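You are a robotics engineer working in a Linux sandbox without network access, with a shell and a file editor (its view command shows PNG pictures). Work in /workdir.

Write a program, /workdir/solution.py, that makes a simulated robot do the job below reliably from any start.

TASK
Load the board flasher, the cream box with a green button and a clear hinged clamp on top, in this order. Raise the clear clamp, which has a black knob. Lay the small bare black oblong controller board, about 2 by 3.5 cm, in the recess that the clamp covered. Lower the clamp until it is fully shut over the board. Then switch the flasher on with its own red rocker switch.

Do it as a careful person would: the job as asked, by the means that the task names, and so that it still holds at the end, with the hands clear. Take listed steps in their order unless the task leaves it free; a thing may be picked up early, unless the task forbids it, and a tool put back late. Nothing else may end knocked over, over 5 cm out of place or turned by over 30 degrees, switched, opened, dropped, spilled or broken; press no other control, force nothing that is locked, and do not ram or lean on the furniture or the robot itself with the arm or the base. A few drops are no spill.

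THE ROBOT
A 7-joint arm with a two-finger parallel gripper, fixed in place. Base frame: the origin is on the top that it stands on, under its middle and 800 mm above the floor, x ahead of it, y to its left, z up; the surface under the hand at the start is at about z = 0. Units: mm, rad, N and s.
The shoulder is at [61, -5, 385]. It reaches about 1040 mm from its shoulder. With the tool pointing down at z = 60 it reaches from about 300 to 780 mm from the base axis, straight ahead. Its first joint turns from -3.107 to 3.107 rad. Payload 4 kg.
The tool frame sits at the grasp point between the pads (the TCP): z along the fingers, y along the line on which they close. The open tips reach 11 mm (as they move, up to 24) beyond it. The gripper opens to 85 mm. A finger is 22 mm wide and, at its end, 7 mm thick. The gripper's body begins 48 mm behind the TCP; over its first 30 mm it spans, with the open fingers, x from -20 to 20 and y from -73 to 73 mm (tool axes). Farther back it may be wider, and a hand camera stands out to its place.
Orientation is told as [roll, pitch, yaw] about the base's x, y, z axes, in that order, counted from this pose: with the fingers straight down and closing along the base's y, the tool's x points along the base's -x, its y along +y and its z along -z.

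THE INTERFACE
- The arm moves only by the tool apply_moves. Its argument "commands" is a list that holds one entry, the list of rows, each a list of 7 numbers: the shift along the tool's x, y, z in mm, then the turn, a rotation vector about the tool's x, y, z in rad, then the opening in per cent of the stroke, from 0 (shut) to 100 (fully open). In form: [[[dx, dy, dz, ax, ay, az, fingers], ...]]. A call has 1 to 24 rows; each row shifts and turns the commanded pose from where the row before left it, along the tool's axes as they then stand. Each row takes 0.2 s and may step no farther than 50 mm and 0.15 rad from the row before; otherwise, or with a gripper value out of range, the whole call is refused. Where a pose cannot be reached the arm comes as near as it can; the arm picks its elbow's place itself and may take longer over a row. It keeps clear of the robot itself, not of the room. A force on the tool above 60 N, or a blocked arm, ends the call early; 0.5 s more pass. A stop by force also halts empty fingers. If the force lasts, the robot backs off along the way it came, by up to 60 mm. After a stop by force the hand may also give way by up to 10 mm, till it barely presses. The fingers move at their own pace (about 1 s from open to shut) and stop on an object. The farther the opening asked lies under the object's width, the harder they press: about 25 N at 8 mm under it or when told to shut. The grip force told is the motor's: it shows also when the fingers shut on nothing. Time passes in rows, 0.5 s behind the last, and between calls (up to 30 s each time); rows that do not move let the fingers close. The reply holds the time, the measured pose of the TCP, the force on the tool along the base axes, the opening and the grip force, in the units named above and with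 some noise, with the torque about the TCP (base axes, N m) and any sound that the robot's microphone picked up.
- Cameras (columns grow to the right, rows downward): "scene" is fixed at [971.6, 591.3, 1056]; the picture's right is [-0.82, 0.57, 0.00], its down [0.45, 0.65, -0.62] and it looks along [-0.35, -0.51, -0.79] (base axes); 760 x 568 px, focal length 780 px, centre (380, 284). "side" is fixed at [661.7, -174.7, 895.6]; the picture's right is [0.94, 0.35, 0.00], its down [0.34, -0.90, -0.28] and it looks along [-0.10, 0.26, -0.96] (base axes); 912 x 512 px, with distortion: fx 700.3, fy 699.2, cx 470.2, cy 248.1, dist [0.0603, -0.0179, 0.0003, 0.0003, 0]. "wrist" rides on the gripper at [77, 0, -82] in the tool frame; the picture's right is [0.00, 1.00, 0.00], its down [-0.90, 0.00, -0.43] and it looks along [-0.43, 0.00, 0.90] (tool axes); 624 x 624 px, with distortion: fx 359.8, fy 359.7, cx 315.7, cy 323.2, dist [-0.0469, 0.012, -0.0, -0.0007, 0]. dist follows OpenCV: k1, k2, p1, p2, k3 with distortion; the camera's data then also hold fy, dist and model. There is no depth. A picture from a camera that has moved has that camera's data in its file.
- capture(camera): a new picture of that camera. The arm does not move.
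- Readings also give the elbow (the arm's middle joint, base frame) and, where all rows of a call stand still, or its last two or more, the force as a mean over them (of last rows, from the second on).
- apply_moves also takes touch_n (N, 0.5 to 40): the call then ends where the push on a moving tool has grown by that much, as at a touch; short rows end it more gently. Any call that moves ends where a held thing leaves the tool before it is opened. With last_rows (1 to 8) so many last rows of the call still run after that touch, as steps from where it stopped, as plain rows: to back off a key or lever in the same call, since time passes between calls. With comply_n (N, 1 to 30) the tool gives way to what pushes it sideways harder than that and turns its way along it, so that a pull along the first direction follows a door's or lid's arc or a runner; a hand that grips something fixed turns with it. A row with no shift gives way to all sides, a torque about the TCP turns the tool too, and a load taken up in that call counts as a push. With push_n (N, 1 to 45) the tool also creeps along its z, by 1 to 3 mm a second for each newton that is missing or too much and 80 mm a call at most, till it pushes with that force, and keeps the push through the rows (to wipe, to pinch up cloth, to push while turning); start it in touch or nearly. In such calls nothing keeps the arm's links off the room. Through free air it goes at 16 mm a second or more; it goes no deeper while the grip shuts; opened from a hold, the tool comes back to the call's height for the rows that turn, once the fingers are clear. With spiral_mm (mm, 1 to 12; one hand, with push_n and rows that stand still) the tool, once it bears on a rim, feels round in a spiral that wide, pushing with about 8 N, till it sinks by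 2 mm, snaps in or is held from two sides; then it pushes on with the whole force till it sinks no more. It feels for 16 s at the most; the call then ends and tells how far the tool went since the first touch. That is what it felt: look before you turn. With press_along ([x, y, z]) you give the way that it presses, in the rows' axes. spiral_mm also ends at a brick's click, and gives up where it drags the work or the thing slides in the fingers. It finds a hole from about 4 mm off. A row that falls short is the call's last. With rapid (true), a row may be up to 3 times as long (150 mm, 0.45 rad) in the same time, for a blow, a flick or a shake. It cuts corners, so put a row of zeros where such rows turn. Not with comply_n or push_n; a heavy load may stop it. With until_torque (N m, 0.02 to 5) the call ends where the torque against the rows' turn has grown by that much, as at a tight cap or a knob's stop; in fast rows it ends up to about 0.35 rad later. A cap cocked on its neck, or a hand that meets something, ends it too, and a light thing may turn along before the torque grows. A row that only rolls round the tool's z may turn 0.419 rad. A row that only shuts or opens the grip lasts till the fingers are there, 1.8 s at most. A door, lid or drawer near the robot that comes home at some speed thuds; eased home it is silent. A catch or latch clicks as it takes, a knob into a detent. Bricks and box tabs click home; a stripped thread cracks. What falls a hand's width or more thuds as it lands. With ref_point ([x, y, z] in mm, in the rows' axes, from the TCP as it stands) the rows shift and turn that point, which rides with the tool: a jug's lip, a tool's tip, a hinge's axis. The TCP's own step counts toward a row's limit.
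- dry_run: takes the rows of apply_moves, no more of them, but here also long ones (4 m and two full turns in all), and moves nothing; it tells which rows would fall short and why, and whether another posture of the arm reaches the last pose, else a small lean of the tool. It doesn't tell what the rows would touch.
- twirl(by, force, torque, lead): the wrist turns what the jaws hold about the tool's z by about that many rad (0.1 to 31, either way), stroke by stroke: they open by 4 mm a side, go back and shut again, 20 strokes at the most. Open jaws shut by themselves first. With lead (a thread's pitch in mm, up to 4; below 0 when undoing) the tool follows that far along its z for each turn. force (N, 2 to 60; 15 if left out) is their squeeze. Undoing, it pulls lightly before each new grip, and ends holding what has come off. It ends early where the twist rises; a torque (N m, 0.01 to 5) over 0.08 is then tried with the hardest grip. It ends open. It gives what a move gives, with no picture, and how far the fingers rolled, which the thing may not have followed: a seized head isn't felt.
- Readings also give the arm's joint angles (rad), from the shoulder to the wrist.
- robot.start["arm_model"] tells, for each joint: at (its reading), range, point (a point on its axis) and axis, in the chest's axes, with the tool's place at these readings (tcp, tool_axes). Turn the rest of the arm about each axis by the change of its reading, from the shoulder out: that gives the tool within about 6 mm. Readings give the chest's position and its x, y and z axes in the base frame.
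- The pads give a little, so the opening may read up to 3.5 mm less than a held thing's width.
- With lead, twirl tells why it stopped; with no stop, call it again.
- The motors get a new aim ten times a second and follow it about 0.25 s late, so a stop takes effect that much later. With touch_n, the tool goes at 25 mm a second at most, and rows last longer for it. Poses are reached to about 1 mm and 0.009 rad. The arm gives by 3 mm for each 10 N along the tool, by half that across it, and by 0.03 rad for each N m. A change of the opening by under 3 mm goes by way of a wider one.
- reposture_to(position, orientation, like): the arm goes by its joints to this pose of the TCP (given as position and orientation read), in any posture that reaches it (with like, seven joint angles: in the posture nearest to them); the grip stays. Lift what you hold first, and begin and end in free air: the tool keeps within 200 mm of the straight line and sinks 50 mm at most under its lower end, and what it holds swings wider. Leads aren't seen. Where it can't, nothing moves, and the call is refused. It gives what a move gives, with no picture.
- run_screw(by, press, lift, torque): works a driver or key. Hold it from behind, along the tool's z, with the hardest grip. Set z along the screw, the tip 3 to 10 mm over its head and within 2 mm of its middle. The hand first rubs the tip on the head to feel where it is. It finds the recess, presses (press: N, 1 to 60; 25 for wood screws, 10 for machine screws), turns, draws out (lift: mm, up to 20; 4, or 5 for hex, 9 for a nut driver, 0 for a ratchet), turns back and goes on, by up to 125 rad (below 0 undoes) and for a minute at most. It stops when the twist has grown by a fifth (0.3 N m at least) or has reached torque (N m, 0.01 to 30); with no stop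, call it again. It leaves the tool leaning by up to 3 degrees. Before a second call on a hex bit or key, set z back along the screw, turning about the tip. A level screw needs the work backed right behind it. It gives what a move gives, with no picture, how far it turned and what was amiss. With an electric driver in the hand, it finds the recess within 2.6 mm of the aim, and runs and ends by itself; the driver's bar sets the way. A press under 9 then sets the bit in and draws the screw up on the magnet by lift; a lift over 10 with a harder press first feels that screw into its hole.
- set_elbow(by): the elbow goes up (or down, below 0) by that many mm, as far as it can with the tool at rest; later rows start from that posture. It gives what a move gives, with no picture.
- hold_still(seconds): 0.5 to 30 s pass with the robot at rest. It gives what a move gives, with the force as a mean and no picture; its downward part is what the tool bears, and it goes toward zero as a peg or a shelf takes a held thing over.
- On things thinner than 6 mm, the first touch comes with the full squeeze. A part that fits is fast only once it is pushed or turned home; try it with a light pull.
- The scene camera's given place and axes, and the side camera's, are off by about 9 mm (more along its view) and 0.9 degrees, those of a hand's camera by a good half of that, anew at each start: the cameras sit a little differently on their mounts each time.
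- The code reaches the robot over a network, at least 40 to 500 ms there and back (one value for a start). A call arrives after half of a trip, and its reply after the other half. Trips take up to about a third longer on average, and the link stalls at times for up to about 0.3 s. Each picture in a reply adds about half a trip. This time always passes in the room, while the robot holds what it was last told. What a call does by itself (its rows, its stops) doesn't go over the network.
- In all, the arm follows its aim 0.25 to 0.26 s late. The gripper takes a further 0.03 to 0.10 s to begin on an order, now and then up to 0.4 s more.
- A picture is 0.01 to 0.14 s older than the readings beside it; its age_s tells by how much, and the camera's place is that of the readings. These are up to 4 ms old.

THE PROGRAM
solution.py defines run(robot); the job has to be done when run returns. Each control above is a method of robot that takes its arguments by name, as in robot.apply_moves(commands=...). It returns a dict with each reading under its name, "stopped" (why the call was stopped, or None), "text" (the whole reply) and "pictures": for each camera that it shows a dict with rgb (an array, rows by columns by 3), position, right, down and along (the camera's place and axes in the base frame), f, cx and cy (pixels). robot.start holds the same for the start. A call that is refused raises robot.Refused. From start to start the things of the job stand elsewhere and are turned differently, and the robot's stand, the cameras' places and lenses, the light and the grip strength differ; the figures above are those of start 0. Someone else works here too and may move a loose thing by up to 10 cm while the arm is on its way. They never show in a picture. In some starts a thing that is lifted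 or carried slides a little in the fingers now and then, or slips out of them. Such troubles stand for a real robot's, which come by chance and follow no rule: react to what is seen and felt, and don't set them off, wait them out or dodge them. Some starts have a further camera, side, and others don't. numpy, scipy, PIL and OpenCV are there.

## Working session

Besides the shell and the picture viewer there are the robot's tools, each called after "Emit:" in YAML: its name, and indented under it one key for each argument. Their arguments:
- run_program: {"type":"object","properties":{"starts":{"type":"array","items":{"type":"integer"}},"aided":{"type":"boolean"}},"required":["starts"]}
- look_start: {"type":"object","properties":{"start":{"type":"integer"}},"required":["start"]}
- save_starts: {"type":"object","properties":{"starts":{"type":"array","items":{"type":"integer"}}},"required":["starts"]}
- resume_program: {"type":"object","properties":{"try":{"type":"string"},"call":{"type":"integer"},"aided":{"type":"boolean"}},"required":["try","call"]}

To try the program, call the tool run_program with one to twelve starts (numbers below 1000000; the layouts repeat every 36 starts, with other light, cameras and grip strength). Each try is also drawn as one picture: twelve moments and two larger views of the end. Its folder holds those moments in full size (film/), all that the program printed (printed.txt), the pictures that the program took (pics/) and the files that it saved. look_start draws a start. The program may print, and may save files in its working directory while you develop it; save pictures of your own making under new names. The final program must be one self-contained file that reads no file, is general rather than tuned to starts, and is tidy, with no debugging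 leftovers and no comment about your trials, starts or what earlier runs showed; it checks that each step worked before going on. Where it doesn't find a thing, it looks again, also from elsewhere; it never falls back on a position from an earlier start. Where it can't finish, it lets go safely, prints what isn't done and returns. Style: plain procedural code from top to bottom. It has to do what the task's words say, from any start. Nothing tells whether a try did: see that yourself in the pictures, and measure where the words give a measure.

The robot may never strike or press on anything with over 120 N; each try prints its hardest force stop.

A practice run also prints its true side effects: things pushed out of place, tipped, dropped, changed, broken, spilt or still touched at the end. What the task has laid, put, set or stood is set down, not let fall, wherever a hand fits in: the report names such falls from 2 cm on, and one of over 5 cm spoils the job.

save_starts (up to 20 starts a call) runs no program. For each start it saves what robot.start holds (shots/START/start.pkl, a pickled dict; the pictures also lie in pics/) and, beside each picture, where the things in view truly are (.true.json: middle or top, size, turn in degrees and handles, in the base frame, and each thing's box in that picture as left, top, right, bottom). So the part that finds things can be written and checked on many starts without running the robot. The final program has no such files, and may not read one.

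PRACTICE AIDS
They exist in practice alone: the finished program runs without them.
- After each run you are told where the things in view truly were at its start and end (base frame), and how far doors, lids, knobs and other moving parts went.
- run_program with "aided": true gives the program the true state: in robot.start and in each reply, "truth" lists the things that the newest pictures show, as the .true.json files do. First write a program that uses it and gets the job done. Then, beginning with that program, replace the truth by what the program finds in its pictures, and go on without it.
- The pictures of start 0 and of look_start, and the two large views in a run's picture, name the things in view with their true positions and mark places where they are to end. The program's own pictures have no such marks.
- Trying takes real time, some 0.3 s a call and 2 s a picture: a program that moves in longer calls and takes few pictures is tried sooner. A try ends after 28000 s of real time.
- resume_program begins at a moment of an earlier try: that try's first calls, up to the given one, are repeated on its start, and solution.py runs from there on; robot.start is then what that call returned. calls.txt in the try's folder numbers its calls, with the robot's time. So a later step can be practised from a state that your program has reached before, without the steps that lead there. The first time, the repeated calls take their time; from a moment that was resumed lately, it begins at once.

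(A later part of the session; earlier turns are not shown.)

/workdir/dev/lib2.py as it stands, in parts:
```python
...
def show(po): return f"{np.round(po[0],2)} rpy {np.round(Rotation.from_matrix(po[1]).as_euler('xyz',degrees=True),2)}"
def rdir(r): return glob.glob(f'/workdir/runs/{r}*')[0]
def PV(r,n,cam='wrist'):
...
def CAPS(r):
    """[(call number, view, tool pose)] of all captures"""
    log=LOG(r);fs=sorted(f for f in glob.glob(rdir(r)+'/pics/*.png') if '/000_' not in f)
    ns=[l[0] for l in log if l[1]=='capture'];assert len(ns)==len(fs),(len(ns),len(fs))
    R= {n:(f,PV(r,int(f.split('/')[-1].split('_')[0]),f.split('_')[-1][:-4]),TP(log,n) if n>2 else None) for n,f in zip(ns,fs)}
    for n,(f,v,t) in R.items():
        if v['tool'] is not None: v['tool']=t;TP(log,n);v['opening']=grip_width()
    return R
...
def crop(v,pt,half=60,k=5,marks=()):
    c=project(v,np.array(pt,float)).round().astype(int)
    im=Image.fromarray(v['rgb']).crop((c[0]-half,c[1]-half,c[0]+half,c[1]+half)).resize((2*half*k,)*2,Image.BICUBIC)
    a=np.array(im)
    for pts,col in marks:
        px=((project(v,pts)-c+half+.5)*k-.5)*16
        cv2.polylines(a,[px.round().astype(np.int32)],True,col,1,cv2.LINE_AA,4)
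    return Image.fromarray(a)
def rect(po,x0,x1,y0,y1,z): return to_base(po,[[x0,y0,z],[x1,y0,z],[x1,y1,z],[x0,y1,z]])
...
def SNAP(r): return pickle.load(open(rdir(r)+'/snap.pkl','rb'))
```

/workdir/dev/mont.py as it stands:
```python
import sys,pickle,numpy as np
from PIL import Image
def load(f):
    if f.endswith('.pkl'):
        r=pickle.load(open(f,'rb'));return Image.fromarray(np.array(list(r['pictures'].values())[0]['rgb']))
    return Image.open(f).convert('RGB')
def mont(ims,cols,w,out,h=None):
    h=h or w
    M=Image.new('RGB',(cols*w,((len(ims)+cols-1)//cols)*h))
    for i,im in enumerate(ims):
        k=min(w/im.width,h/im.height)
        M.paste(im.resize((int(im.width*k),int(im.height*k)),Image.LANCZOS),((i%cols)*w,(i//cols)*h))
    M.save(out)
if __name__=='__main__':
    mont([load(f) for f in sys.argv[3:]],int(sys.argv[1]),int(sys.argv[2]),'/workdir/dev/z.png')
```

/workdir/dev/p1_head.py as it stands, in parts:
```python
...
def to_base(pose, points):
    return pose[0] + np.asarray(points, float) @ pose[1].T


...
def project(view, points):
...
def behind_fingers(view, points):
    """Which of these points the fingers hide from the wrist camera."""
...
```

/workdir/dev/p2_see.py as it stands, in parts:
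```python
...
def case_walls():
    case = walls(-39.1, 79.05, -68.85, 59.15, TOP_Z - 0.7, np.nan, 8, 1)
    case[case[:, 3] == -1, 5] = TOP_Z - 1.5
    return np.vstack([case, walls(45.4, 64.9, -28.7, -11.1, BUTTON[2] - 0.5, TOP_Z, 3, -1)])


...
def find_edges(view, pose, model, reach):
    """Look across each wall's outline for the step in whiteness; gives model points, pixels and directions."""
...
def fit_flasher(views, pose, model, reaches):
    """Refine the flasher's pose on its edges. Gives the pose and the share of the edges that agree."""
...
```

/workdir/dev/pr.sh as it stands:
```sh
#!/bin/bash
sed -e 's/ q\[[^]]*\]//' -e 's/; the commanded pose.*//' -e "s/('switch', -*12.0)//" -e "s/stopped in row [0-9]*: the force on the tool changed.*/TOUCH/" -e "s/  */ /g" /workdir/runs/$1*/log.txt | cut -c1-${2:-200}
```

```bash
cd /workdir/dev && ./pr.sh 012_start5 190 | sed -n '/>> seat_board/,$p' | sed "s/('clamp', [0-9.-]*) //; s/('nest.*//" | head -90
```

```text
>> seat_board
>> pick_board
>> find_board
 #29 capture ('board', 23.0, 0, [535.0, -63.0, 7.0], [5.0, 9.0]) 
 #30 capture ('board', 23.0, 0, [535.0, -63.0, 7.0], [5.0, 9.0]) 
 = spot_boards ((0.865 [540.05 -43.29 7. ] rpy [ 0. 0. 22.5]) (0.588 [595.25 202.71 7. ] rpy [ 0. 0. -45.]) (0.585 [318.05 287.91 7. ] rpy [ 0. 0. -37.5]))
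 #31 t84.0 [551.3, -42.7, 193.2] [-0.003, 0.206, 3.063] F[-0.55, -0.08, 0.16] w84.8 
 #32 capture ('board', 23.0, 0, [535.0, -63.0, 7.0], [5.0, 9.0]) 
 = spot_boards ((0.898 [535.25 -62.49 7. ] rpy [ 0. 0. 22.5]))
 = spot_boards ((0.774 [540.05 -61.69 27. ] rpy [ 0. 0. 22.5]))
 = spot_boards ((0.591 [544.85 -59.29 46.9 ] rpy [ 0. 0. 22.5]))
 = fit_board ([535.16 -62.89 6.53] rpy [ 2.7 0.5 22.7] 0.896)
 = seat_pitch -0.280
 #33 t100.7 [530.1, -50.8, 67.1] [-0.003, -0.284, 1.972] F[0.21, 0.08, -0.37] w13.5 
 #34 capture ('board', 23.0, 0, [535.0, -63.0, 7.0], [5.0, 9.0]) 
 = spot_boards ((0.893 [535.56 -63.29 6.53] rpy [ 0. 0. 22.5]))
 = fit_board ([535.29 -62.96 6.41] rpy [ 0.3 0. 23. ] 0.860)
 #35 t104.2 [530.5, -50.5, 38.8] [-0.003, -0.284, 1.972] F[0.1, -0.4, 0.1] w13.5 
 = line_up None
 = lined up [-0.66 -0.47 0.19] rpy [ 0.2 -0.2 0. ]
 #36 t106.3 [531.0, -50.4, 32.4] [-0.003, -0.284, 1.972] F[-1.3, 0.2, -0.2] w13.5 TOUCH
 #37 t108.1 [531.0, -50.3, 32.7] [-0.004, -0.283, 1.97] F[-0.12, 0.34, 0.35] w9.0 
 #38 t109.4 [530.3, -50.0, 57.3] [-0.003, -0.284, 1.97] F[-0.1, 0.0, -0.2] w9.0 
 #39 capture ('board', 22.0, 0, [535.0, -62.0, 32.0], [30.0, 34.0]) 
 = fit_board ([535.57 -62.64 31.87] rpy [-0.2 0.2 22.6] 0.811)
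 = board_in_hand [20.27 0.12 20.58] rpy [163.5 -0.3 -89.7]
>> lay_board
 #40 t113.0 [635.5, -2.7, 101.8] [0.002, -0.227, 1.539] F[-0.1, 0.5, -0.8] w0.2 stopped in row 9: the held thing left the tool
!! lay_board stopped in row 9: the held thing left the tool
!! seat_board stopped in row 9: the held thing left the tool
>> let_go
 #41 t114.7 [634.8, -4.9, 101.4] [0.002, -0.225, 1.538] F[-0.24, -0.01, -0.08] w28.3 
 #42 t116.5 [634.4, -4.7, 174.3] [0.002, -0.225, 1.538] F[-0.2, -0.8, -0.1] w28.3 
>> seat_board
>> pick_board
>> find_board
 #43 t121.7 [646.2, -4.5, 192.3] [0.005, 0.199, -3.136] F[0.44, -0.01, 0.11] w85.2 
 #44 capture ('board', 137.0, 0, [617.0, -27.0, 2.0], [0.0, 5.0]) 
 = spot_boards ((0.881 [617.9 -26.7 7. ] rpy [ 0. 0. 135.]))
 = spot_boards ((0.777 [623.5 -25.1 27. ] rpy [ 0. 0. 135.]))
 = spot_boards ((0.616 [629.1 -24.3 46.9] rpy [ 0. 0. 135.]))
 = fit_board ([617.24 -26.82 3.06] rpy [ -0.2 1.8 136.7] 0.911)
 = seat_pitch -0.280
 #45 t137.7 [608.1, -37.7, 62.4] [-0.002, -0.279, -2.323] F[0.27, -0.22, -0.79] w13.6 
 #46 capture ('board', 137.0, 0, [617.0, -27.0, 2.0], [0.0, 5.0]) 
 = spot_boards ((0.867 [617.64 -25.62 3.06] rpy [ 0. 0. 135.]))
 = fit_board ([616.51 -26.66 1.34] rpy [ 0.7 0.2 136.8] 0.846)
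 #47 t141.2 [607.8, -37.7, 33.2] [-0.002, -0.279, -2.325] F[0.1, -0.5, 0.2] w13.6 
 #48 t142.5 [607.7, -36.2, 33.5] [0.0, -0.279, -2.325] F[-0.04, 0.02, 0.06] w13.6 
 = line_up None
 = lined up [-0.24 0.11 0.35] rpy [-0. 0.1 -0. ]
 #49 t144.2 [607.8, -36.2, 31.0] [-0.002, -0.279, -2.325] F[0.0, 0.4, -0.4] w13.6 TOUCH
 #50 t145.8 [607.8, -36.2, 31.0] [-0.002, -0.279, -2.325] F[-0.18, 0.32, 0.17] w0.1 
 #51 t147.1 [607.7, -36.4, 56.6] [0.0, -0.277, -2.325] F[-0.3, 0.8, -0.9] w0.1 
 #52 capture ('board', 137.0, 0, [617.0, -27.0, 2.0], [0.0, 5.0]) 
!! board_in_hand the board is not in the fingers
!! pick_board the board is not in the fingers
!! seat_board the board is not in the fingers
>> let_go
 #53 t149.3 [607.6, -36.4, 56.1] [-0.002, -0.279, -2.325] F[0.26, 0.03, -0.07] w28.1 
 #54 t151.4 [607.5, -35.8, 175.1] [-0.002, -0.279, -2.323] F[0.1, 0.1, 0.7] w28.1 
>> seat_board
>> pick_board
>> find_board
 #55 t155.2 [618.3, -37.5, 193.0] [0.005, 0.201, 3.086] F[0.17, 0.11, -0.15] w85.3 
 #56 capture ('board', 137.0, 0, [617.0, -27.0, 2.0], [0.0, 5.0]) 
 = spot_boards ((0.878 [617.3 -26.8 7. ] rpy [ 0. 0. 135.]))
 = spot_boards ((0.759 [620.5 -28.4 27. ] rpy [ 0. 0. 135.]))
 = spot_boards ((0.613 [623.7 -30. 46.9] rpy [ 0. 0. 135.]))
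 = fit_board ([616.97 -26.8 2.91] rpy [ -1.3 2.6 136.5] 0.902)
 = seat_pitch -0.280
 #57 t171.9 [607.9, -36.1, 63.3] [0.002, -0.279, -2.328] F[0.21, 0.32, -0.83] w13.4 
 #58 capture ('board', 137.0, 0, [617.0, -27.0, 2.0], [0.0, 5.0]) 
 = spot_boards ((0.876 [617.37 -25.6 2.91] rpy [ 0. 0. 135.]))
 = fit_board ([616.24 -26.77 0.98] rpy [ 1. -0.1 136.6] 0.859)
 #59 t175.3 [607.0, -36.8, 34.3] [0.002, -0.279, -2.328] F[0.7, -0.1, 0.6] w13.4 
 = line_up None
 = lined up [-1.17 0.19 -0.53] rpy [-0.1 0.1 -0.1]
 #60 t177.0 [607.2, -36.7, 31.0] [0.002, -0.279, -2.328] F[-0.4, 0.2, 1.8] w13.4 TOUCH
 #61 t178.5 [607.2, -36.7, 31.0] [0.002, -0.279, -2.328] F[0.08, -0.18, -0.12] w0.1 
 #62 t179.9 [607.5, -35.8, 55.4] [0.002, -0.279, -2.328] F[-0.1, -0.6, -1.2] w0.1 
 #63 capture ('board', 137.0, 0, [617.0, -27.0, 2.0], [0.0, 5.0]) 
!! board_in_hand the board is not in the fingers
!! pick_board the board is not in the fingers
!! seat_board the board is not in the fingers
>> let_go
 #64 t182.1 [607.5, -35.8, 55.1] [0.002, -0.279, -2.328] F[0.03, 0.13, -0.04] w27.9 
 #65 t184.2 [606.8, -35.8, 175.0] [0.002, -0.279, -2.328] F[-0.8, 0.3, -0.5] w27.9 
>> seat_board
>> pick_board
```

```bash
cd /workdir/dev && cat > t15.py <<'E'
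from lib2 import *
C=CAPS('012_start5')
ims=[crop(C[39][1],[535.57,-62.64,31.87],100,3),Image.open(C[44][0]),crop(C[46][1],[616.5,-26.7,2],100,3),crop(C[52][1],[616.5,-26.7,2],100,3)]
mont(ims,2,600,'z.png')
E
python3 t15.py; ./pr.sh 012_start30 150 | sed -n '/>> seat_board/,/>> switch_on/p' | sed "s/('clamp', [0-9.-]*) //; s/('nest.*//" | grep -v spot_boards | head -70
```

```text
>> seat_board
>> pick_board
>> find_board
 #29 capture ('board', -42.0, 6, [595.0, -87.0, 8.0], [5.0, 11.0]) 
 #30 capture ('board', -42.0, 6, [595.0, -87.0, 8.0], [5.0, 11.0]) 
 #31 t80.1 [614.1, -78.6, 193.3] [-0.004, 0.206, 3.005] F[-0.25, 0.02, 0.05] w85.6 
 #32 capture ('board', -42.0, 6, [595.0, -87.0, 8.0], [5.0, 11.0]) 
 = fit_board ([594.6 -87.09 9.36] rpy [ 0.5 4.1 -41.8] 0.937)
 = seat_pitch -0.500
 #33 t97.4 [599.1, -80.6, 69.0] [0.0, -0.503, 0.838] F[-0.2, 0.4, -0.2] w13.8 
 #34 t98.2 [599.2, -80.6, 69.4] [-0.002, -0.503, 0.838] F[0.04, -0.34, 0.04] w13.8 
 #35 capture ('board', -42.0, 6, [595.0, -87.0, 8.0], [5.0, 11.0]) 
 = fit_board ([594.95 -86.52 7.29] rpy [ 0. 6.4 -42. ] 0.893)
 #36 t101.5 [599.6, -80.6, 39.0] [0.0, -0.503, 0.838] F[0.0, -0.7, -0.5] w13.8 
 = line_up None
 = lined up [0.02 0.51 1.04] rpy [-0. -0.2 -0. ]
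 #37 t103.3 [598.6, -80.8, 33.0] [0.0, -0.503, 0.838] F[0.0, 0.9, 0.9] w13.8 TOUCH
 #38 t105.1 [599.7, -80.8, 33.3] [-0.002, -0.503, 0.838] F[0.11, 0.01, 0.49] w9.0 
 #39 t106.3 [600.4, -81.1, 58.3] [-0.002, -0.503, 0.838] F[-0.4, 0.3, 0.0] w9.0 
 #40 capture ('board', -46.0, 0, [595.0, -86.0, 32.0], [30.0, 35.0]) 
 = fit_board ([593.57 -87.83 32.63] rpy [ -1. 0.5 -45.7] 0.820)
 = board_in_hand [20.76 0.61 17.88] rpy [150.3 1.3 -86.5]
>> lay_board
 #41 t112.4 [760.2, -12.7, 102.7] [0.157, 0.347, -2.789] F[-0.3, 0.5, 1.3] w9.0 
 #42 t117.2 [891.2, 44.4, 104.6] [0.0, -0.539, -0.693] F[0.09, 0.28, 0.48] w9.0 
 #43 capture ('board', -133.0, 2, [887.0, 48.0, 79.0], [76.0, 82.0]) 
 = fit_flasher ([885.18 50.04 0.22] rpy [ 0. 0. -133.2] 0.815)
 = fit_flasher ([885.46 49.82 0.22] rpy [ 0. 0. -133.4] 0.844)
 = fit_board ([886. 48.92 78.6 ] rpy [ 1.9 0.8 -133.2] 0.828)
 = board_in_hand [19.26 0.16 18.78] rpy [151.1 1.1 -86.6]
 #44 t119.5 [890.9, 44.7, 82.6] [0.0, -0.539, -0.696] F[0.6, 0.4, -0.1] w9.0 
 #45 capture ('board', -133.0, 2, [886.0, 49.0, 56.0], [53.0, 59.0]) 
 = fit_flasher ([885.44 49.96 0.22] rpy [ 0. 0. -133.4] 0.523)
 = fit_board ([884.98 50.18 56.49] rpy [ 1.4 0.7 -133.3] 0.827)
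 = board_in_hand [20.32 0.41 18.27] rpy [150.6 1.2 -86.7]
 #46 t121.2 [892.4, 43.2, 77.2] [0.019, -0.524, -0.707] F[0.8, 0.4, 0.4] w9.0 
 #47 t122.4 [891.0, 44.1, 76.9] [0.019, -0.524, -0.707] F[0.21, 0.16, 0.05] w9.0 
 #48 t123.6 [890.8, 44.6, 78.1] [0.026, -0.518, -0.71] F[0.01, -0.05, 0.12] w9.0 
 #49 t124.8 [889.9, 44.4, 78.2] [0.026, -0.517, -0.71] F[-0.05, 0.08, 0.11] w9.0 
 #50 t126.0 [889.9, 44.4, 78.1] [0.026, -0.517, -0.71] F[-0.2, -0.3, -0.36] w9.0 
 #51 t127.4 [890.1, 44.1, 77.8] [0.019, -0.524, -0.707] F[0.05, -0.18, 0.11] w9.0 
 #52 t128.6 [891.2, 44.3, 77.8] [0.021, -0.524, -0.707] F[0.12, 0.08, -0.04] w9.0 
 #53 t129.8 [891.3, 45.2, 77.9] [0.028, -0.516, -0.71] F[0.14, -0.15, 0.04] w9.0 
 #54 t131.0 [890.4, 44.1, 78.0] [0.028, -0.516, -0.71] F[0.02, -0.22, 0.04] w9.0 
 #55 t132.2 [890.5, 44.6, 78.0] [0.021, -0.523, -0.707] F[-0.13, -0.23, -0.19] w9.0 
 = line_up None
 = lined up [-0.01 -0.01 -0.1 ] rpy [ 0.1 -0.2 -0. ]
 #56 t133.8 [891.0, 44.9, 75.4] [0.019, -0.522, -0.707] F[-0.5, -0.7, 0.2] w9.0 TOUCH
 #57 t135.4 [891.7, 43.9, 75.6] [0.019, -0.518, -0.707] F[-3.1, 1.2, 1.3] w9.0 
 #58 t136.8 [892.6, 43.3, 75.5] [0.019, -0.518, -0.707] F[-0.85, 0.27, 0.41] w13.5 
 #59 t138.2 [891.9, 42.5, 114.8] [0.019, -0.517, -0.707] F[0.7, 0.8, -0.4] w13.5 
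 #60 capture ('board', -133.0, 2, [887.0, 50.0, 49.0], [46.0, 52.0]) 
 #61 t139.9 [852.2, -2.7, 116.0] [0.019, -0.518, -0.707] F[-0.8, -0.1, 0.6] w13.5 
 #62 capture ('board', -133.0, 2, [887.0, 50.0, 49.0], [46.0, 52.0]) 
 #63 t141.5 [892.2, 43.1, 115.8] [0.019, -0.518, -0.707] F[0.2, 0.6, -0.1] w13.5 
 = fit_flasher ([885.79 49.96 0.19] rpy [ 0. 0. -133.4] 0.625)
 = fit_board ([886.8 49.53 47.83] rpy [ 2.8 0.9 -133.2] 0.894)
 = fit_board ([886.47 49.79 48.16] rpy [ 2.4 0.3 -133.4] 0.884)
 = board_on_flasher [-0.35 0.61 47.98] rpy [2.4 0.3 0. ]
 = is_seated True
>> lower_clamp
>> swing_clamp
 #64 t145.6 [918.1, 15.4, 175.9] [0.162, -0.534, -0.841] F[-0.08, 0.05, 0.15] w30.2 
 #65 capture ('board', -133.0, 2, [887.0, 50.0, 49.0], [46.0, 52.0]) 
 = fit_flasher ([885.29 50.67 0.19] rpy [ 0. 0. -133.3] 1.026)
 #66 t148.5 [917.6, 15.5, 146.2] [0.16, -0.534, -0.841] F[0.3, -0.1, 0.4] w30.2 
 #67 t150.1 [917.8, 15.5, 146.5] [0.162, -0.534, -0.842] F[0.27, 0.08, 0.16] w13.5 
 #68 t154.5 [862.9, 67.6, 90.2] [0.143, -0.248, -0.796] F[-2.6, 0.4, 0.2] w13.5 
 #69 t155.7 [862.7, 67.7, 87.7] [0.141, -0.25, -0.798] F[-3.4, 0.6, 2.1] w13.5 heard: click
 #70 t157.1 [862.9, 67.5, 86.7] [0.141, -0.25, -0.798] F[-0.41, -0.05, 0.31] w28.6 
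```

View /workdir/dev/z.png

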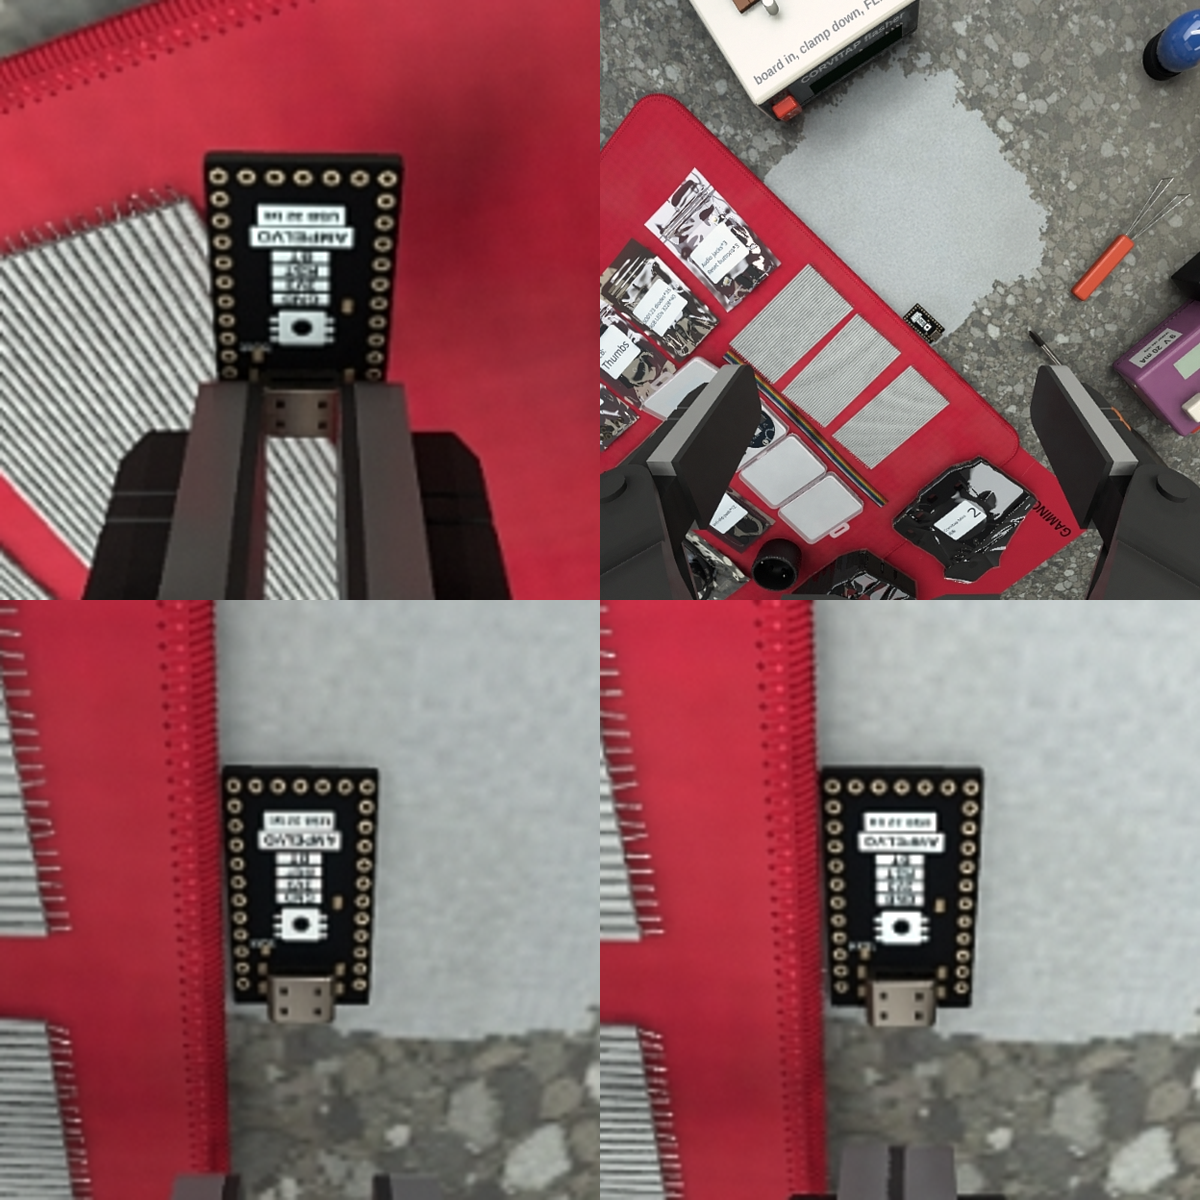

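```bash
cd /workdir/dev && cat > pr2.sh <<'E'
#!/bin/bash
# terse log: pr2.sh run from to width
./pr.sh $1 400 | sed -n "/${2:-.}/,/${3:-zzzz}/p" | sed "s/('clamp', [0-9.-]*) //; s/('nest.*//; s/('switch.*//" | grep -v "spot_boards\|= line_up\|spot_flasher" | cut -c1-${4:-130}
E
chmod +x pr2.sh; ./pr2.sh 012_start3/ 'lay_board' 'lower_clamp' 2>/dev/null; ./pr2.sh 012_start3/../012_start3 x x 2>/dev/null | head -0; sed -i 's#runs/$1\*/log.txt#runs/$1/log.txt#' pr.sh; ./pr2.sh 012_start3 lay_board lower_clamp | grep -v "^ #.*F\[" ; ./pr2.sh 012_start3 switch_on | head -14;  echo; ./pr2.sh 012_start25 lay_board lower_clamp | grep -v "^ #.*F\[.*w[0-9.]* $"
```

```text
>> lay_board
 #45 capture ('board', 76.0, 2, [795.0, -4.0, 83.0], [80.0, 85.0]) 
 = fit_flasher ([794. -5.36 0.05] rpy [ 0. 0. 75.7] 0.857)
 = fit_flasher ([793.73 -5.08 0.05] rpy [ 0. 0. 75.6] 0.809)
 = fit_board ([795.24 -4.52 82.83] rpy [-3.1 0.6 76.1] 0.892)
 = board_in_hand [19.85 0.07 23.11] rpy [177.6 -0.3 -89.4]
 #47 capture ('board', 76.0, 2, [793.0, -5.0, 59.0], [56.0, 62.0]) 
 = fit_flasher ([793.46 -5.2 0.05] rpy [ 0. 0. 75.4] 0.727)
 = fit_board ([792.88 -5.11 59.11] rpy [-2.6 0.6 75.7] 0.897)
 = board_in_hand [19.52 0.51 23.13] rpy [178. -0.4 -89.5]
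 = lined up [-0.63 -0.2 -0.08] rpy [-0.1 -0.1 0.3]
 #64 capture ('board', 76.0, 2, [793.0, -5.0, 48.0], [45.0, 51.0]) 
 #66 capture ('board', 76.0, 2, [793.0, -5.0, 48.0], [45.0, 51.0]) 
 = fit_flasher ([793.52 -5.05 -1.01] rpy [ 0. 0. 75.4] 0.625)
 = fit_board ([792.88 -5.27 47.65] rpy [ 1.9 1.2 75.7] 0.908)
 = fit_board ([792.6 -5.18 47.1 ] rpy [ 2.3 0.7 75.7] 0.905)
 = board_on_flasher [-0.35 0.86 48.11] rpy [2.3 0.7 0.3]
 = is_seated True
>> lower_clamp
>> switch_on
 #82 t165.8 [875.7, -49.2, 116.6] [-0.105, 0.28, 2.876] F[0.06, 0.13, -0.41] w84.7 
 #83 t167.0 [874.3, -54.1, 118.3] [-0.105, 0.279, 2.868] F[-0.3, 0.07, 0.06] w84.7 
 #84 capture ('board', 76.0, 2, [794.0, -6.0, 48.0], [45.0, 51.0]) 
 = fit_flasher ([798.31 3.51 -0.17] rpy [ 0. 0. 76.1] 0.458)
>> find_flasher
 #85 t171.2 [792.1, 36.7, 206.8] [0.136, 0.054, -1.93] F[-0.13, 0.19, 0.21] w84.7 
 #86 capture ('board', 76.0, 2, [794.0, -6.0, 48.0], [45.0, 51.0]) 
 #87 t175.0 [769.5, -0.7, 238.8] [0.0, 0.438, -3.134] F[-0.16, -0.41, 0.03] w84.7 
 #88 capture ('board', 76.0, 2, [794.0, -6.0, 48.0], [45.0, 51.0]) 
 #89 t178.8 [792.9, -37.5, 207.4] [-0.138, 0.052, 1.946] F[0.23, 0.01, 0.34] w84.7 
 #90 t179.9 [792.1, -34.8, 207.8] [-0.139, 0.052, 1.946] F[-0.02, 0.24, -0.2] w84.7 
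 #91 capture ('board', 76.0, 2, [794.0, -6.0, 48.0], [45.0, 51.0]) 
 = fit_flasher ([795.21 -5.85 -0.21] rpy [ 0. 0. 76.2] 1.004)

>> lay_board
 #42 capture ('board', 35.0, 11, [892.0, -28.0, 83.0], [79.0, 87.0]) 
 = fit_flasher ([892.44 -27.32 -0.18] rpy [ 0. 0. 35.7] 1.000)
 = fit_flasher ([892.37 -26.98 -0.19] rpy [ 0. 0. 35.8] 0.776)
 = fit_board ([892.84 -28.59 81.97] rpy [ 0.1 -11.6 35.4] 0.595)
 = board_in_hand [ 4.32 0.37 29.39] rpy [-161.3 0.4 -89.1]
 #44 capture ('board', 36.0, 11, [893.0, -28.0, 60.0], [56.0, 64.0]) 
 = fit_flasher ([892.39 -26.92 -0.19] rpy [ 0. 0. 35.7] 0.607)
 = fit_board ([893.54 -27.87 59.1 ] rpy [-0.2 -9.5 36.1] 0.604)
 = board_in_hand [ 4.14 0.02 29.32] rpy [-161.2 -1.2 -89.8]
 = lined up [ 0.03 -0.03 -0.3 ] rpy [-0.2 0.1 -0. ]
 #48 t112.5 [882.2, -18.6, 74.6] [-0.189, 0.328, 2.142] F[2.5, 1.3, 0.0] w8.8 TOUCH
 #52 capture ('board', 36.0, 11, [891.0, -26.0, 49.0], [45.0, 53.0]) 
 #54 capture ('board', 36.0, 11, [891.0, -26.0, 49.0], [45.0, 53.0]) 
 = fit_flasher ([890.41 -27.57 -0.62] rpy [ 0. 0. 36.1] 0.651)
 = fit_board ([891.72 -26.11 47.95] rpy [ 3.5 -1.5 36.5] 0.815)
 = fit_board ([891.72 -26.28 48.53] rpy [-0.2 -8.2 35.9] 0.827)
 = board_on_flasher [ 1.83 0.27 49.15] rpy [-0.2 -8.2 -0.3]
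 = is_seated False
>> ease_in
 #58 t128.4 [888.4, -37.0, 73.2] [-0.231, 0.292, 2.135] F[0.4, 1.0, 1.2] w0.0 TOUCH
 #63 capture ('board', 36.0, 11, [892.0, -26.0, 49.0], [45.0, 53.0]) 
 #65 capture ('board', 36.0, 11, [892.0, -26.0, 49.0], [45.0, 53.0]) 
 = fit_flasher ([890.29 -27.3 -1.31] rpy [ 0. 0. 36.2] 0.640)
 = fit_board ([892.71 -25.34 45.69] rpy [ 3. -9.9 36.3] 0.818)
 = fit_board ([892.69 -25.93 47.49] rpy [ 0.3 -10.1 36.2] 0.808)
 = board_on_flasher [ 2.75 -0.31 48.8 ] rpy [ 0.3 -10.1 -0. ]
 = is_seated False
>> ease_in
 #69 t143.8 [888.9, -36.8, 72.9] [-0.224, 0.29, 2.138] F[0.2, -0.3, 1.1] w0.3 TOUCH
 #74 capture ('board', 36.0, 11, [892.0, -26.0, 49.0], [45.0, 53.0]) 
 #76 capture ('board', 36.0, 11, [892.0, -26.0, 49.0], [45.0, 53.0]) 
 = fit_flasher ([889.99 -27.69 -0.44] rpy [ 0. 0. 36.1] 0.622)
 = fit_board ([892.65 -25.64 46.67] rpy [ 1.5 -8.2 36.7] 0.853)
 = fit_board ([892.69 -26.27 48.5 ] rpy [-0.8 -9.5 36.2] 0.845)
 = board_on_flasher [ 3.02 -0.45 48.94] rpy [-0.8 -9.5 0.1]
 = is_seated False
>> ease_in
 #80 t159.4 [889.0, -36.8, 73.1] [-0.229, 0.309, 2.137] F[-0.7, 0.2, 0.9] w0.1 TOUCH
 #85 capture ('board', 36.0, 11, [892.0, -26.0, 49.0], [45.0, 53.0]) 
 #87 capture ('board', 36.0, 11, [892.0, -26.0, 49.0], [45.0, 53.0]) 
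 = fit_flasher ([889.96 -27.57 -0.88] rpy [ 0. 0. 36.2] 0.643)
 = fit_board ([892.63 -25.7 46.81] rpy [ 1.9 -9.4 36.5] 0.804)
 = fit_board ([892.68 -26.12 47.89] rpy [ -0.1 -10. 36.4] 0.825)
 = board_on_flasher [ 3.06 -0.43 48.77] rpy [ -0.1 -10. 0.2]
 = is_seated False
>> ease_in
 #91 t174.0 [889.8, -36.8, 73.1] [-0.225, 0.289, 2.136] F[0.1, 0.6, 0.0] w0.0 TOUCH
 #96 capture ('board', 36.0, 11, [892.0, -26.0, 49.0], [45.0, 53.0]) 
 #98 capture ('board', 36.0, 11, [892.0, -26.0, 49.0], [45.0, 53.0]) 
 = fit_flasher ([889.83 -27.68 -0.89] rpy [ 0. 0. 36.1] 0.641)
 = fit_board ([892.33 -25.74 46.42] rpy [ 1.5 -9.5 36.3] 0.826)
 = fit_board ([892.39 -26.36 48.11] rpy [ -0.2 -10.1 36.2] 0.812)
 = board_on_flasher [ 2.84 -0.45 49. ] rpy [ -0.2 -10.1 0.1]
 = is_seated False
>> ease_in
 #102 t189.1 [889.6, -36.6, 73.2] [-0.224, 0.29, 2.129] F[-0.5, 0.0, 1.7] w0.0 TOUCH
!! seat_board the board does not lie flat in the recess
>> let_go
>> seat_board
>> pick_board
>> find_board
 #111 capture ('board', 36.0, 11, [892.0, -26.0, 49.0], [45.0, 53.0]) 
 = fit_board ([892.09 -26.86 47.17] rpy [ 0.9 -11.4 36.1] 0.871)
 = seat_pitch 0.320
 #113 capture ('board', 36.0, 11, [892.0, -26.0, 49.0], [45.0, 53.0]) 
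 = fit_board ([892.24 -26.3 47.25] rpy [ 3.1 -4.4 36.8] 0.804)
 = lined up [ 0.26 0.36 -0.01] rpy [-0.1 -0. 0.3]
 #115 t222.1 [881.3, -18.4, 74.3] [-0.192, 0.314, 2.149] F[3.5, 0.4, 0.4] w13.8 TOUCH
 #118 capture ('board', 35.0, 11, [891.0, -26.0, 74.0], [70.0, 78.0]) 
 = fit_board ([891.67 -26.59 73.35] rpy [ -1.6 -12.5 35.3] 0.598)
 = board_in_hand [ 4.19 0.42 29.08] rpy [-163.7 1.4 -87.9]
>> lay_board
 #120 capture ('board', 37.0, 10, [890.0, -28.0, 82.0], [78.0, 86.0]) 
 = fit_flasher ([889.99 -28.26 -0.89] rpy [ 0. 0. 36.4] 0.917)
 = fit_flasher ([889.51 -28.08 -0.89] rpy [ 0. 0. 36.6] 0.836)
 = fit_board ([890.42 -28.38 81.16] rpy [ -2.6 -12.2 36.5] 0.590)
 = board_in_hand [ 4.34 0.37 29.13] rpy [-163.7 2.6 -87.4]
 #122 capture ('board', 38.0, 10, [889.0, -29.0, 59.0], [55.0, 63.0]) 
 = fit_flasher ([889.67 -27.96 -0.89] rpy [ 0. 0. 36.4] 0.714)
 = fit_board ([889.38 -29.22 58.28] rpy [ -2.8 -12.6 37.5] 0.586)
 = board_in_hand [ 4.16 0.2 29.08] rpy [-163.9 3. -87.2]
 = lined up [-0.1 -0.12 -0.2 ] rpy [-0.3 0.2 -0. ]
 #125 t235.4 [879.1, -20.4, 76.4] [-0.164, 0.33, 2.192] F[-0.6, 0.7, 0.1] w8.7 TOUCH
 #129 capture ('board', 38.0, 0, [889.0, -28.0, 48.0], [45.0, 50.0]) 
 #131 capture ('board', 38.0, 0, [889.0, -28.0, 48.0], [45.0, 50.0]) 
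 = fit_flasher ([889.53 -28.2 -0.28] rpy [ 0. 0. 36.1] 0.697)
 = fit_board ([889.43 -27.84 46.52] rpy [ 0.6 2.5 37.9] 0.831)
 = fit_board ([889.42 -28.01 47.17] rpy [-0.6 1.2 37.8] 0.816)
 = board_on_flasher [ 0.03 0.22 47.45] rpy [-0.6 1.2 1.7]
 = is_seated True
>> lower_clamp
```

```bash
cd /workdir/dev && sed -i "s#return glob.glob(f'/workdir/runs/{r}\*')\[0\]#return f'/workdir/runs/{r}'#" lib2.py && cat > t15.py <<'E'
from lib2 import *
C=CAPS('012_start3');S=SNAP('012_start3')
v=C[84][1];f=S[84]['flasher']
ims=[crop(v,to_base(f,[0,-50,40]),300,1,[(rect(f,-40,80,-70,60,45),(255,0,0))])]
C=CAPS('012_start25')
ims+=[crop(C[44][1],[893.5,-27.9,59],110,3)]
ims+=[Image.open(C[max(C)][0])]
C=CAPS('012_start30')
ims+=[Image.open(C[max(C)][0])]
mont(ims,2,600,'z.png')
E
python3 t15.py; ./pr2.sh 012_start3 lower_clamp switch_on | head -12;./pr2.sh 012_start25 lower_clamp | cut -c1-150 | grep -v capture
```

```text
>> lower_clamp
>> swing_clamp
 #68 t137.2 [720.8, 14.6, 167.9] [0.0, 0.0, 2.89] F[-0.03, -0.07, -0.09] w29.6 
 #69 capture ('board', 76.0, 2, [793.0, -5.0, 48.0], [45.0, 51.0]) 
 = fit_flasher ([793.69 -5.24 -1.01] rpy [ 0. 0. 75.6] 0.988)
 #70 t139.5 [720.2, 13.7, 137.5] [0.0, 0.0, 2.89] F[-0.1, 0.1, 1.0] w29.6 
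 #71 t141.3 [720.3, 13.9, 137.7] [-0.002, 0.0, 2.89] F[-0.06, 0.49, 0.08] w13.8 
 #72 t146.5 [818.8, -11.2, 88.8] [-0.003, 0.105, 2.89] F[1.9, -2.6, 0.9] w13.8 
 #73 t147.7 [818.7, -11.9, 85.8] [-0.003, 0.105, 2.89] F[1.4, -1.2, 3.4] w13.8 heard: click
 #74 t149.3 [818.6, -11.4, 83.5] [-0.004, 0.1, 2.89] F[0.11, -0.12, 0.95] w28.4 
 #75 t150.5 [818.8, -11.2, 119.9] [-0.004, 0.1, 2.89] F[0.2, 0.0, 0.3] w28.4 
>> find_flasher
>> lower_clamp
>> swing_clamp
 #133 t247.2 [841.8, 28.5, 169.2] [-0.201, 0.058, 2.191] F[-0.22, 0.13, 0.34] w29.5 
 = fit_flasher ([889.39 -27.99 -0.28] rpy [ 0. 0. 36.3] 0.979)
 #135 t249.5 [842.5, 27.9, 160.0] [-0.199, 0.058, 2.191] F[-1.3, -0.9, 1.7] w29.9 TOUCH
!! swing_clamp TOUCH
!! lower_clamp TOUCH
>> let_go
 #136 t250.7 [841.6, 29.2, 159.6] [-0.201, 0.058, 2.191] F[-0.56, -0.18, 0.4] w29.6 
 #137 t251.7 [842.6, 28.2, 175.0] [-0.201, 0.059, 2.19] F[0.7, 0.3, 0.7] w29.6 
>> lower_clamp
>> find_flasher
 #138 t256.9 [864.7, 11.7, 203.2] [0.293, 0.119, -1.95] F[0.09, -0.03, -0.22] w85.0 
 #140 t260.7 [865.7, -25.0, 237.0] [-0.004, 0.441, 3.117] F[-0.11, -0.28, 0.38] w85.0 
 #142 t264.5 [863.1, -61.4, 202.5] [-0.295, 0.103, 1.902] F[0.1, -0.34, -0.09] w85.0 
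 = fit_flasher ([889.78 -28.14 -0.08] rpy [ 0. 0. 36.2] 1.004)
 = clamp_angle (1.798 0.833)
>> swing_clamp
 #144 t268.0 [840.5, 32.3, 169.3] [-0.208, 0.051, 2.19] F[-0.18, 0.04, -0.15] w30.2 
 = fit_flasher ([889.52 -27.93 -0.09] rpy [ 0. 0. 36.2] 0.990)
 #146 t270.8 [841.2, 31.7, 138.9] [-0.208, 0.051, 2.19] F[0.0, -0.1, 0.2] w30.2 
 #147 t272.4 [841.4, 31.9, 138.9] [-0.21, 0.051, 2.19] F[0.33, 0.25, 0.18] w13.5 
 #148 t277.6 [898.2, -44.8, 91.9] [-0.227, 0.361, 2.119] F[-2.0, -0.3, 5.6] w13.5 
 #149 t279.2 [898.1, -44.7, 91.9] [-0.227, 0.365, 2.117] F[-2.3, 0.0, 2.3] w13.5 TOUCH
 #150 t280.7 [898.1, -44.8, 90.9] [-0.225, 0.373, 2.117] F[-0.18, 0.08, 0.37] w27.9 heard: click
 #151 t281.9 [898.0, -44.4, 126.4] [-0.227, 0.373, 2.117] F[1.0, -0.4, -0.3] w27.9 
>> find_flasher
 #152 t287.3 [865.6, 12.8, 201.7] [0.297, 0.103, -1.948] F[-0.22, -0.02, -0.2] w85.2 
 #154 t291.1 [867.6, -23.7, 237.0] [0.009, 0.438, 3.125] F[-0.21, -0.14, -0.17] w85.2 
 #156 t294.8 [864.1, -60.7, 202.8] [-0.285, 0.118, 1.906] F[-0.28, 0.04, 0.15] w85.2 
 = fit_flasher ([890.77 -30.19 -0.22] rpy [ 0. 0. 37.1] 1.004)
 = clamp_angle (-0.009 1.226)
>> switch_on
 #158 t297.9 [917.5, -120.6, 113.7] [-0.408, 0.267, 2.114] F[-0.03, 0.03, -0.03] w85.2 
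 = fit_flasher ([825.53 -81.37 -0.22] rpy [ 0. 0. 37.8] 0.257)
>> find_flasher
 #160 t303.4 [866.7, 11.0, 201.4] [0.3, 0.105, -1.953] F[0.1, -0.15, 0.05] w85.2 
 #162 t307.2 [868.9, -25.2, 236.8] [0.01, 0.438, 3.124] F[-0.3, -0.04, -0.03] w85.2 
 #164 t311.0 [864.7, -63.0, 202.3] [-0.288, 0.12, 1.904] F[0.14, -0.26, -0.03] w85.2 
 = fit_flasher ([890.74 -30.15 -0.03] rpy [ 0. 0. 37.1] 1.004)
 = clamp_angle (-0.009 1.238)
 #166 t313.8 [917.8, -120.5, 115.3] [-0.41, 0.269, 2.112] F[0.51, -0.21, -0.12] w85.2 
 = fit_flasher ([1017.61 66.51 -0.03] rpy [ 0. 0. 36.8] 0.375)
>> find_flasher
 #168 t319.4 [867.8, 10.7, 202.0] [0.295, 0.101, -1.95] F[-0.16, -0.01, 0.14] w85.2 
 #170 t323.2 [868.9, -25.8, 236.8] [0.01, 0.443, 3.121] F[0.07, -0.1, -0.04] w85.2 
 #172 t326.9 [865.1, -62.7, 201.4] [-0.286, 0.117, 1.904] F[-0.05, 0.28, 0.26] w85.2 
 = fit_flasher ([890.97 -30.14 -0.16] rpy [ 0. 0. 37.1] 1.004)
 = clamp_angle (-0.009 1.204)
 #174 t329.8 [917.7, -121.7, 113.0] [-0.487, 0.199, 2.117] F[0.64, 0.29, -0.53] w85.2 
 = fit_flasher ([891.17 -30.97 -0.16] rpy [ 0. 0. 37.1] 0.833)
 = display_is_lit False
 #176 t332.2 [917.8, -122.0, 113.2] [-0.487, 0.199, 2.117] F[0.05, -0.1, -0.05] w0.0 
 #177 t333.8 [917.0, -121.4, 78.7] [-0.487, 0.199, 2.117] F[-0.1, 0.8, -0.1] w0.0 
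 #178 t336.0 [917.5, -123.1, 52.1] [-0.487, 0.199, 2.117] F[-0.3, -1.5, -0.5] w0.0 
 #179 t338.4 [910.6, -114.4, 53.7] [-0.489, 0.202, 2.114] F[1.3, -3.2, -0.1] w0.0 heard: click
 #180 t340.6 [917.0, -122.2, 112.6] [-0.489, 0.201, 2.117] F[0.6, -0.7, -0.3] w0.0 
 #181 t342.8 [916.8, -122.0, 112.4] [-0.487, 0.2, 2.117] F[-0.11, -0.09, 0.08] w85.3 
 = display_is_lit True
>> let_go
 #183 t344.1 [916.8, -122.0, 112.3] [-0.487, 0.2, 2.117] F[-0.06, -0.13, 0.01] w85.3 
 #184 t345.7 [917.2, -122.2, 173.4] [-0.487, 0.2, 2.115] F[0.5, 0.0, 0.6] w85.3 
mount [ 0.32 0.98 -5.58 -0. 0. -0. ] cpu 63.433952366
```

View /workdir/dev/z.png

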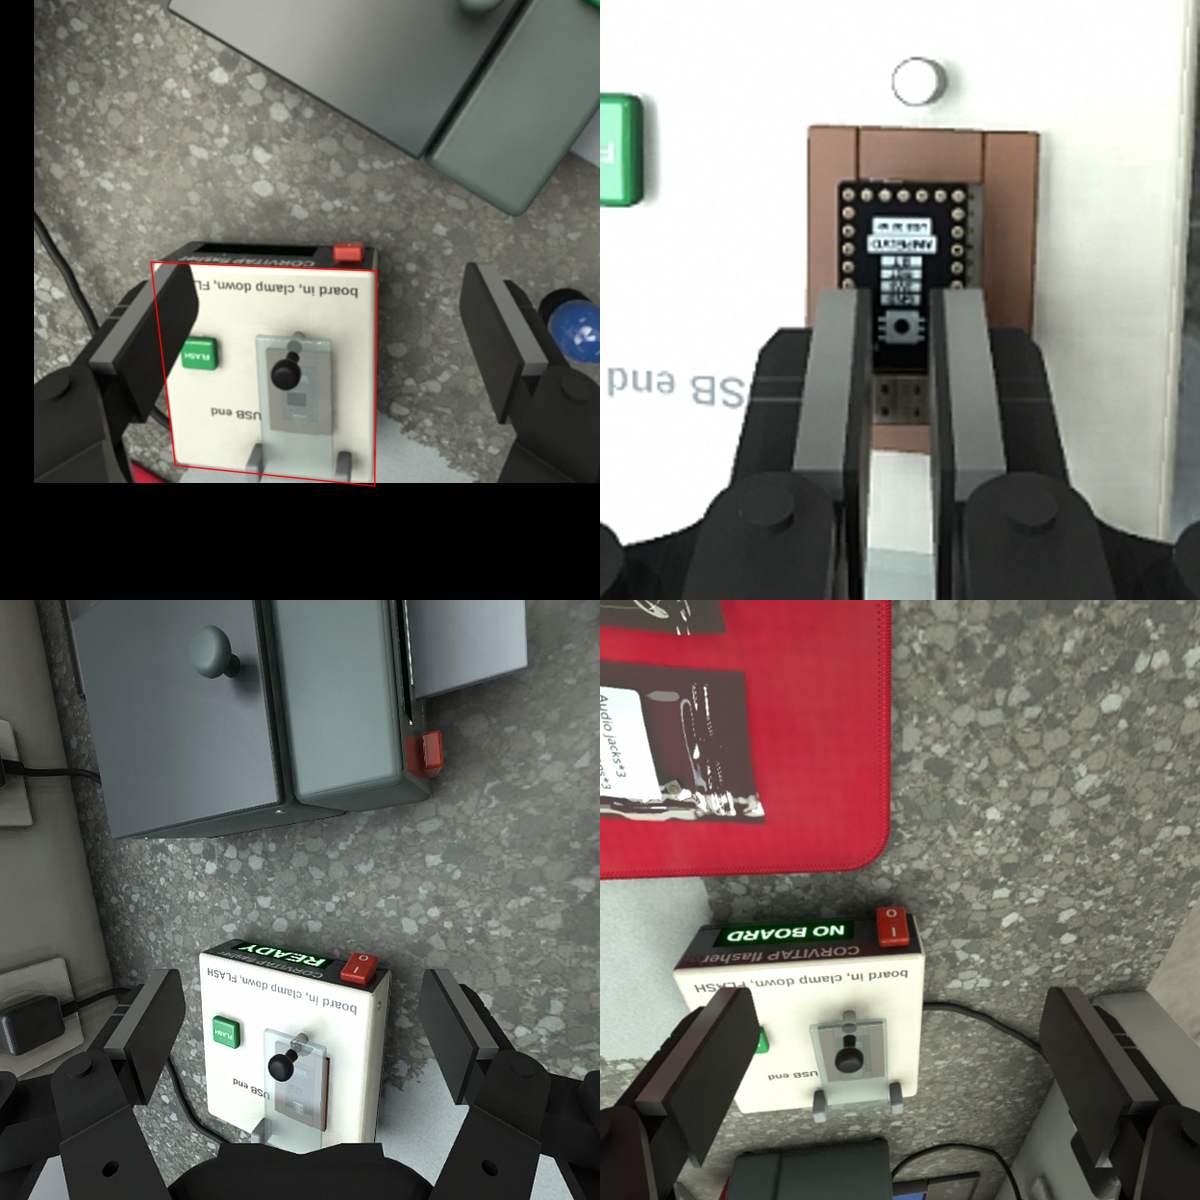

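```bash
cd /workdir/dev && cat > t16.py <<'E'
from lib2 import *
ims=[]
for r,n in (('012_start3',84),('012_start25',159)):
    C=CAPS(r);S=SNAP(r);v=C[n][1];f=S[n]['flasher']
    pts,px,ac,N=find_edges(v,f,case_walls(),5)
    m=case_walls()[:,[0,1,4]];pp=project(v,to_base(f,m));h=behind_fingers(v,to_base(f,m))
    a=cv2.resize(v['rgb'],None,fx=2,fy=2)
    for p,hh in zip(pp,h): cv2.circle(a,tuple((p*2+.5).round().astype(int)),3,(255,0,0) if hh else (0,0,255),-1)
    for p in px: cv2.circle(a,tuple((p*2+.5).round().astype(int)),2,(0,255,0),-1)
    ims.append(Image.fromarray(a[600:,300:1000]));print(N,len(px),show(f))
    for rr in ((5,),(5,2.5),(3,1.5)):
        p,s=fit_flasher([v],f,case_walls(),rr);print(rr,show(p),s)
mont(ims,2,700,'z.png',650)
E
python3 t16.py
```

```text
24 10 [795.1   -6.14  -0.17] rpy [ 0.    0.   76.16]
(5,) [795.53  -7.71  -0.17] rpy [ 0.    0.   76.27] 0.4583333333333333
(5, 2.5) [795.22  -9.11  -0.17] rpy [ 0.    0.   76.16] 0.4583333333333333
(3, 1.5) [795.22  -9.1   -0.17] rpy [ 0.    0.   76.15] 0.4583333333333333
24 8 [890.77 -30.19  -0.22] rpy [ 0.    0.   37.07]
(5,) [822.46 -82.13  -0.22] rpy [ 0.    0.   37.06] 0.375
(5, 2.5) [824.77 -81.97  -0.22] rpy [ 0.    0.   37.76] 0.08823529411764706
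(3, 1.5) [ 690.77 -183.27   -0.22] rpy [ 0.    0.   38.56] 0.058823529411764705
```

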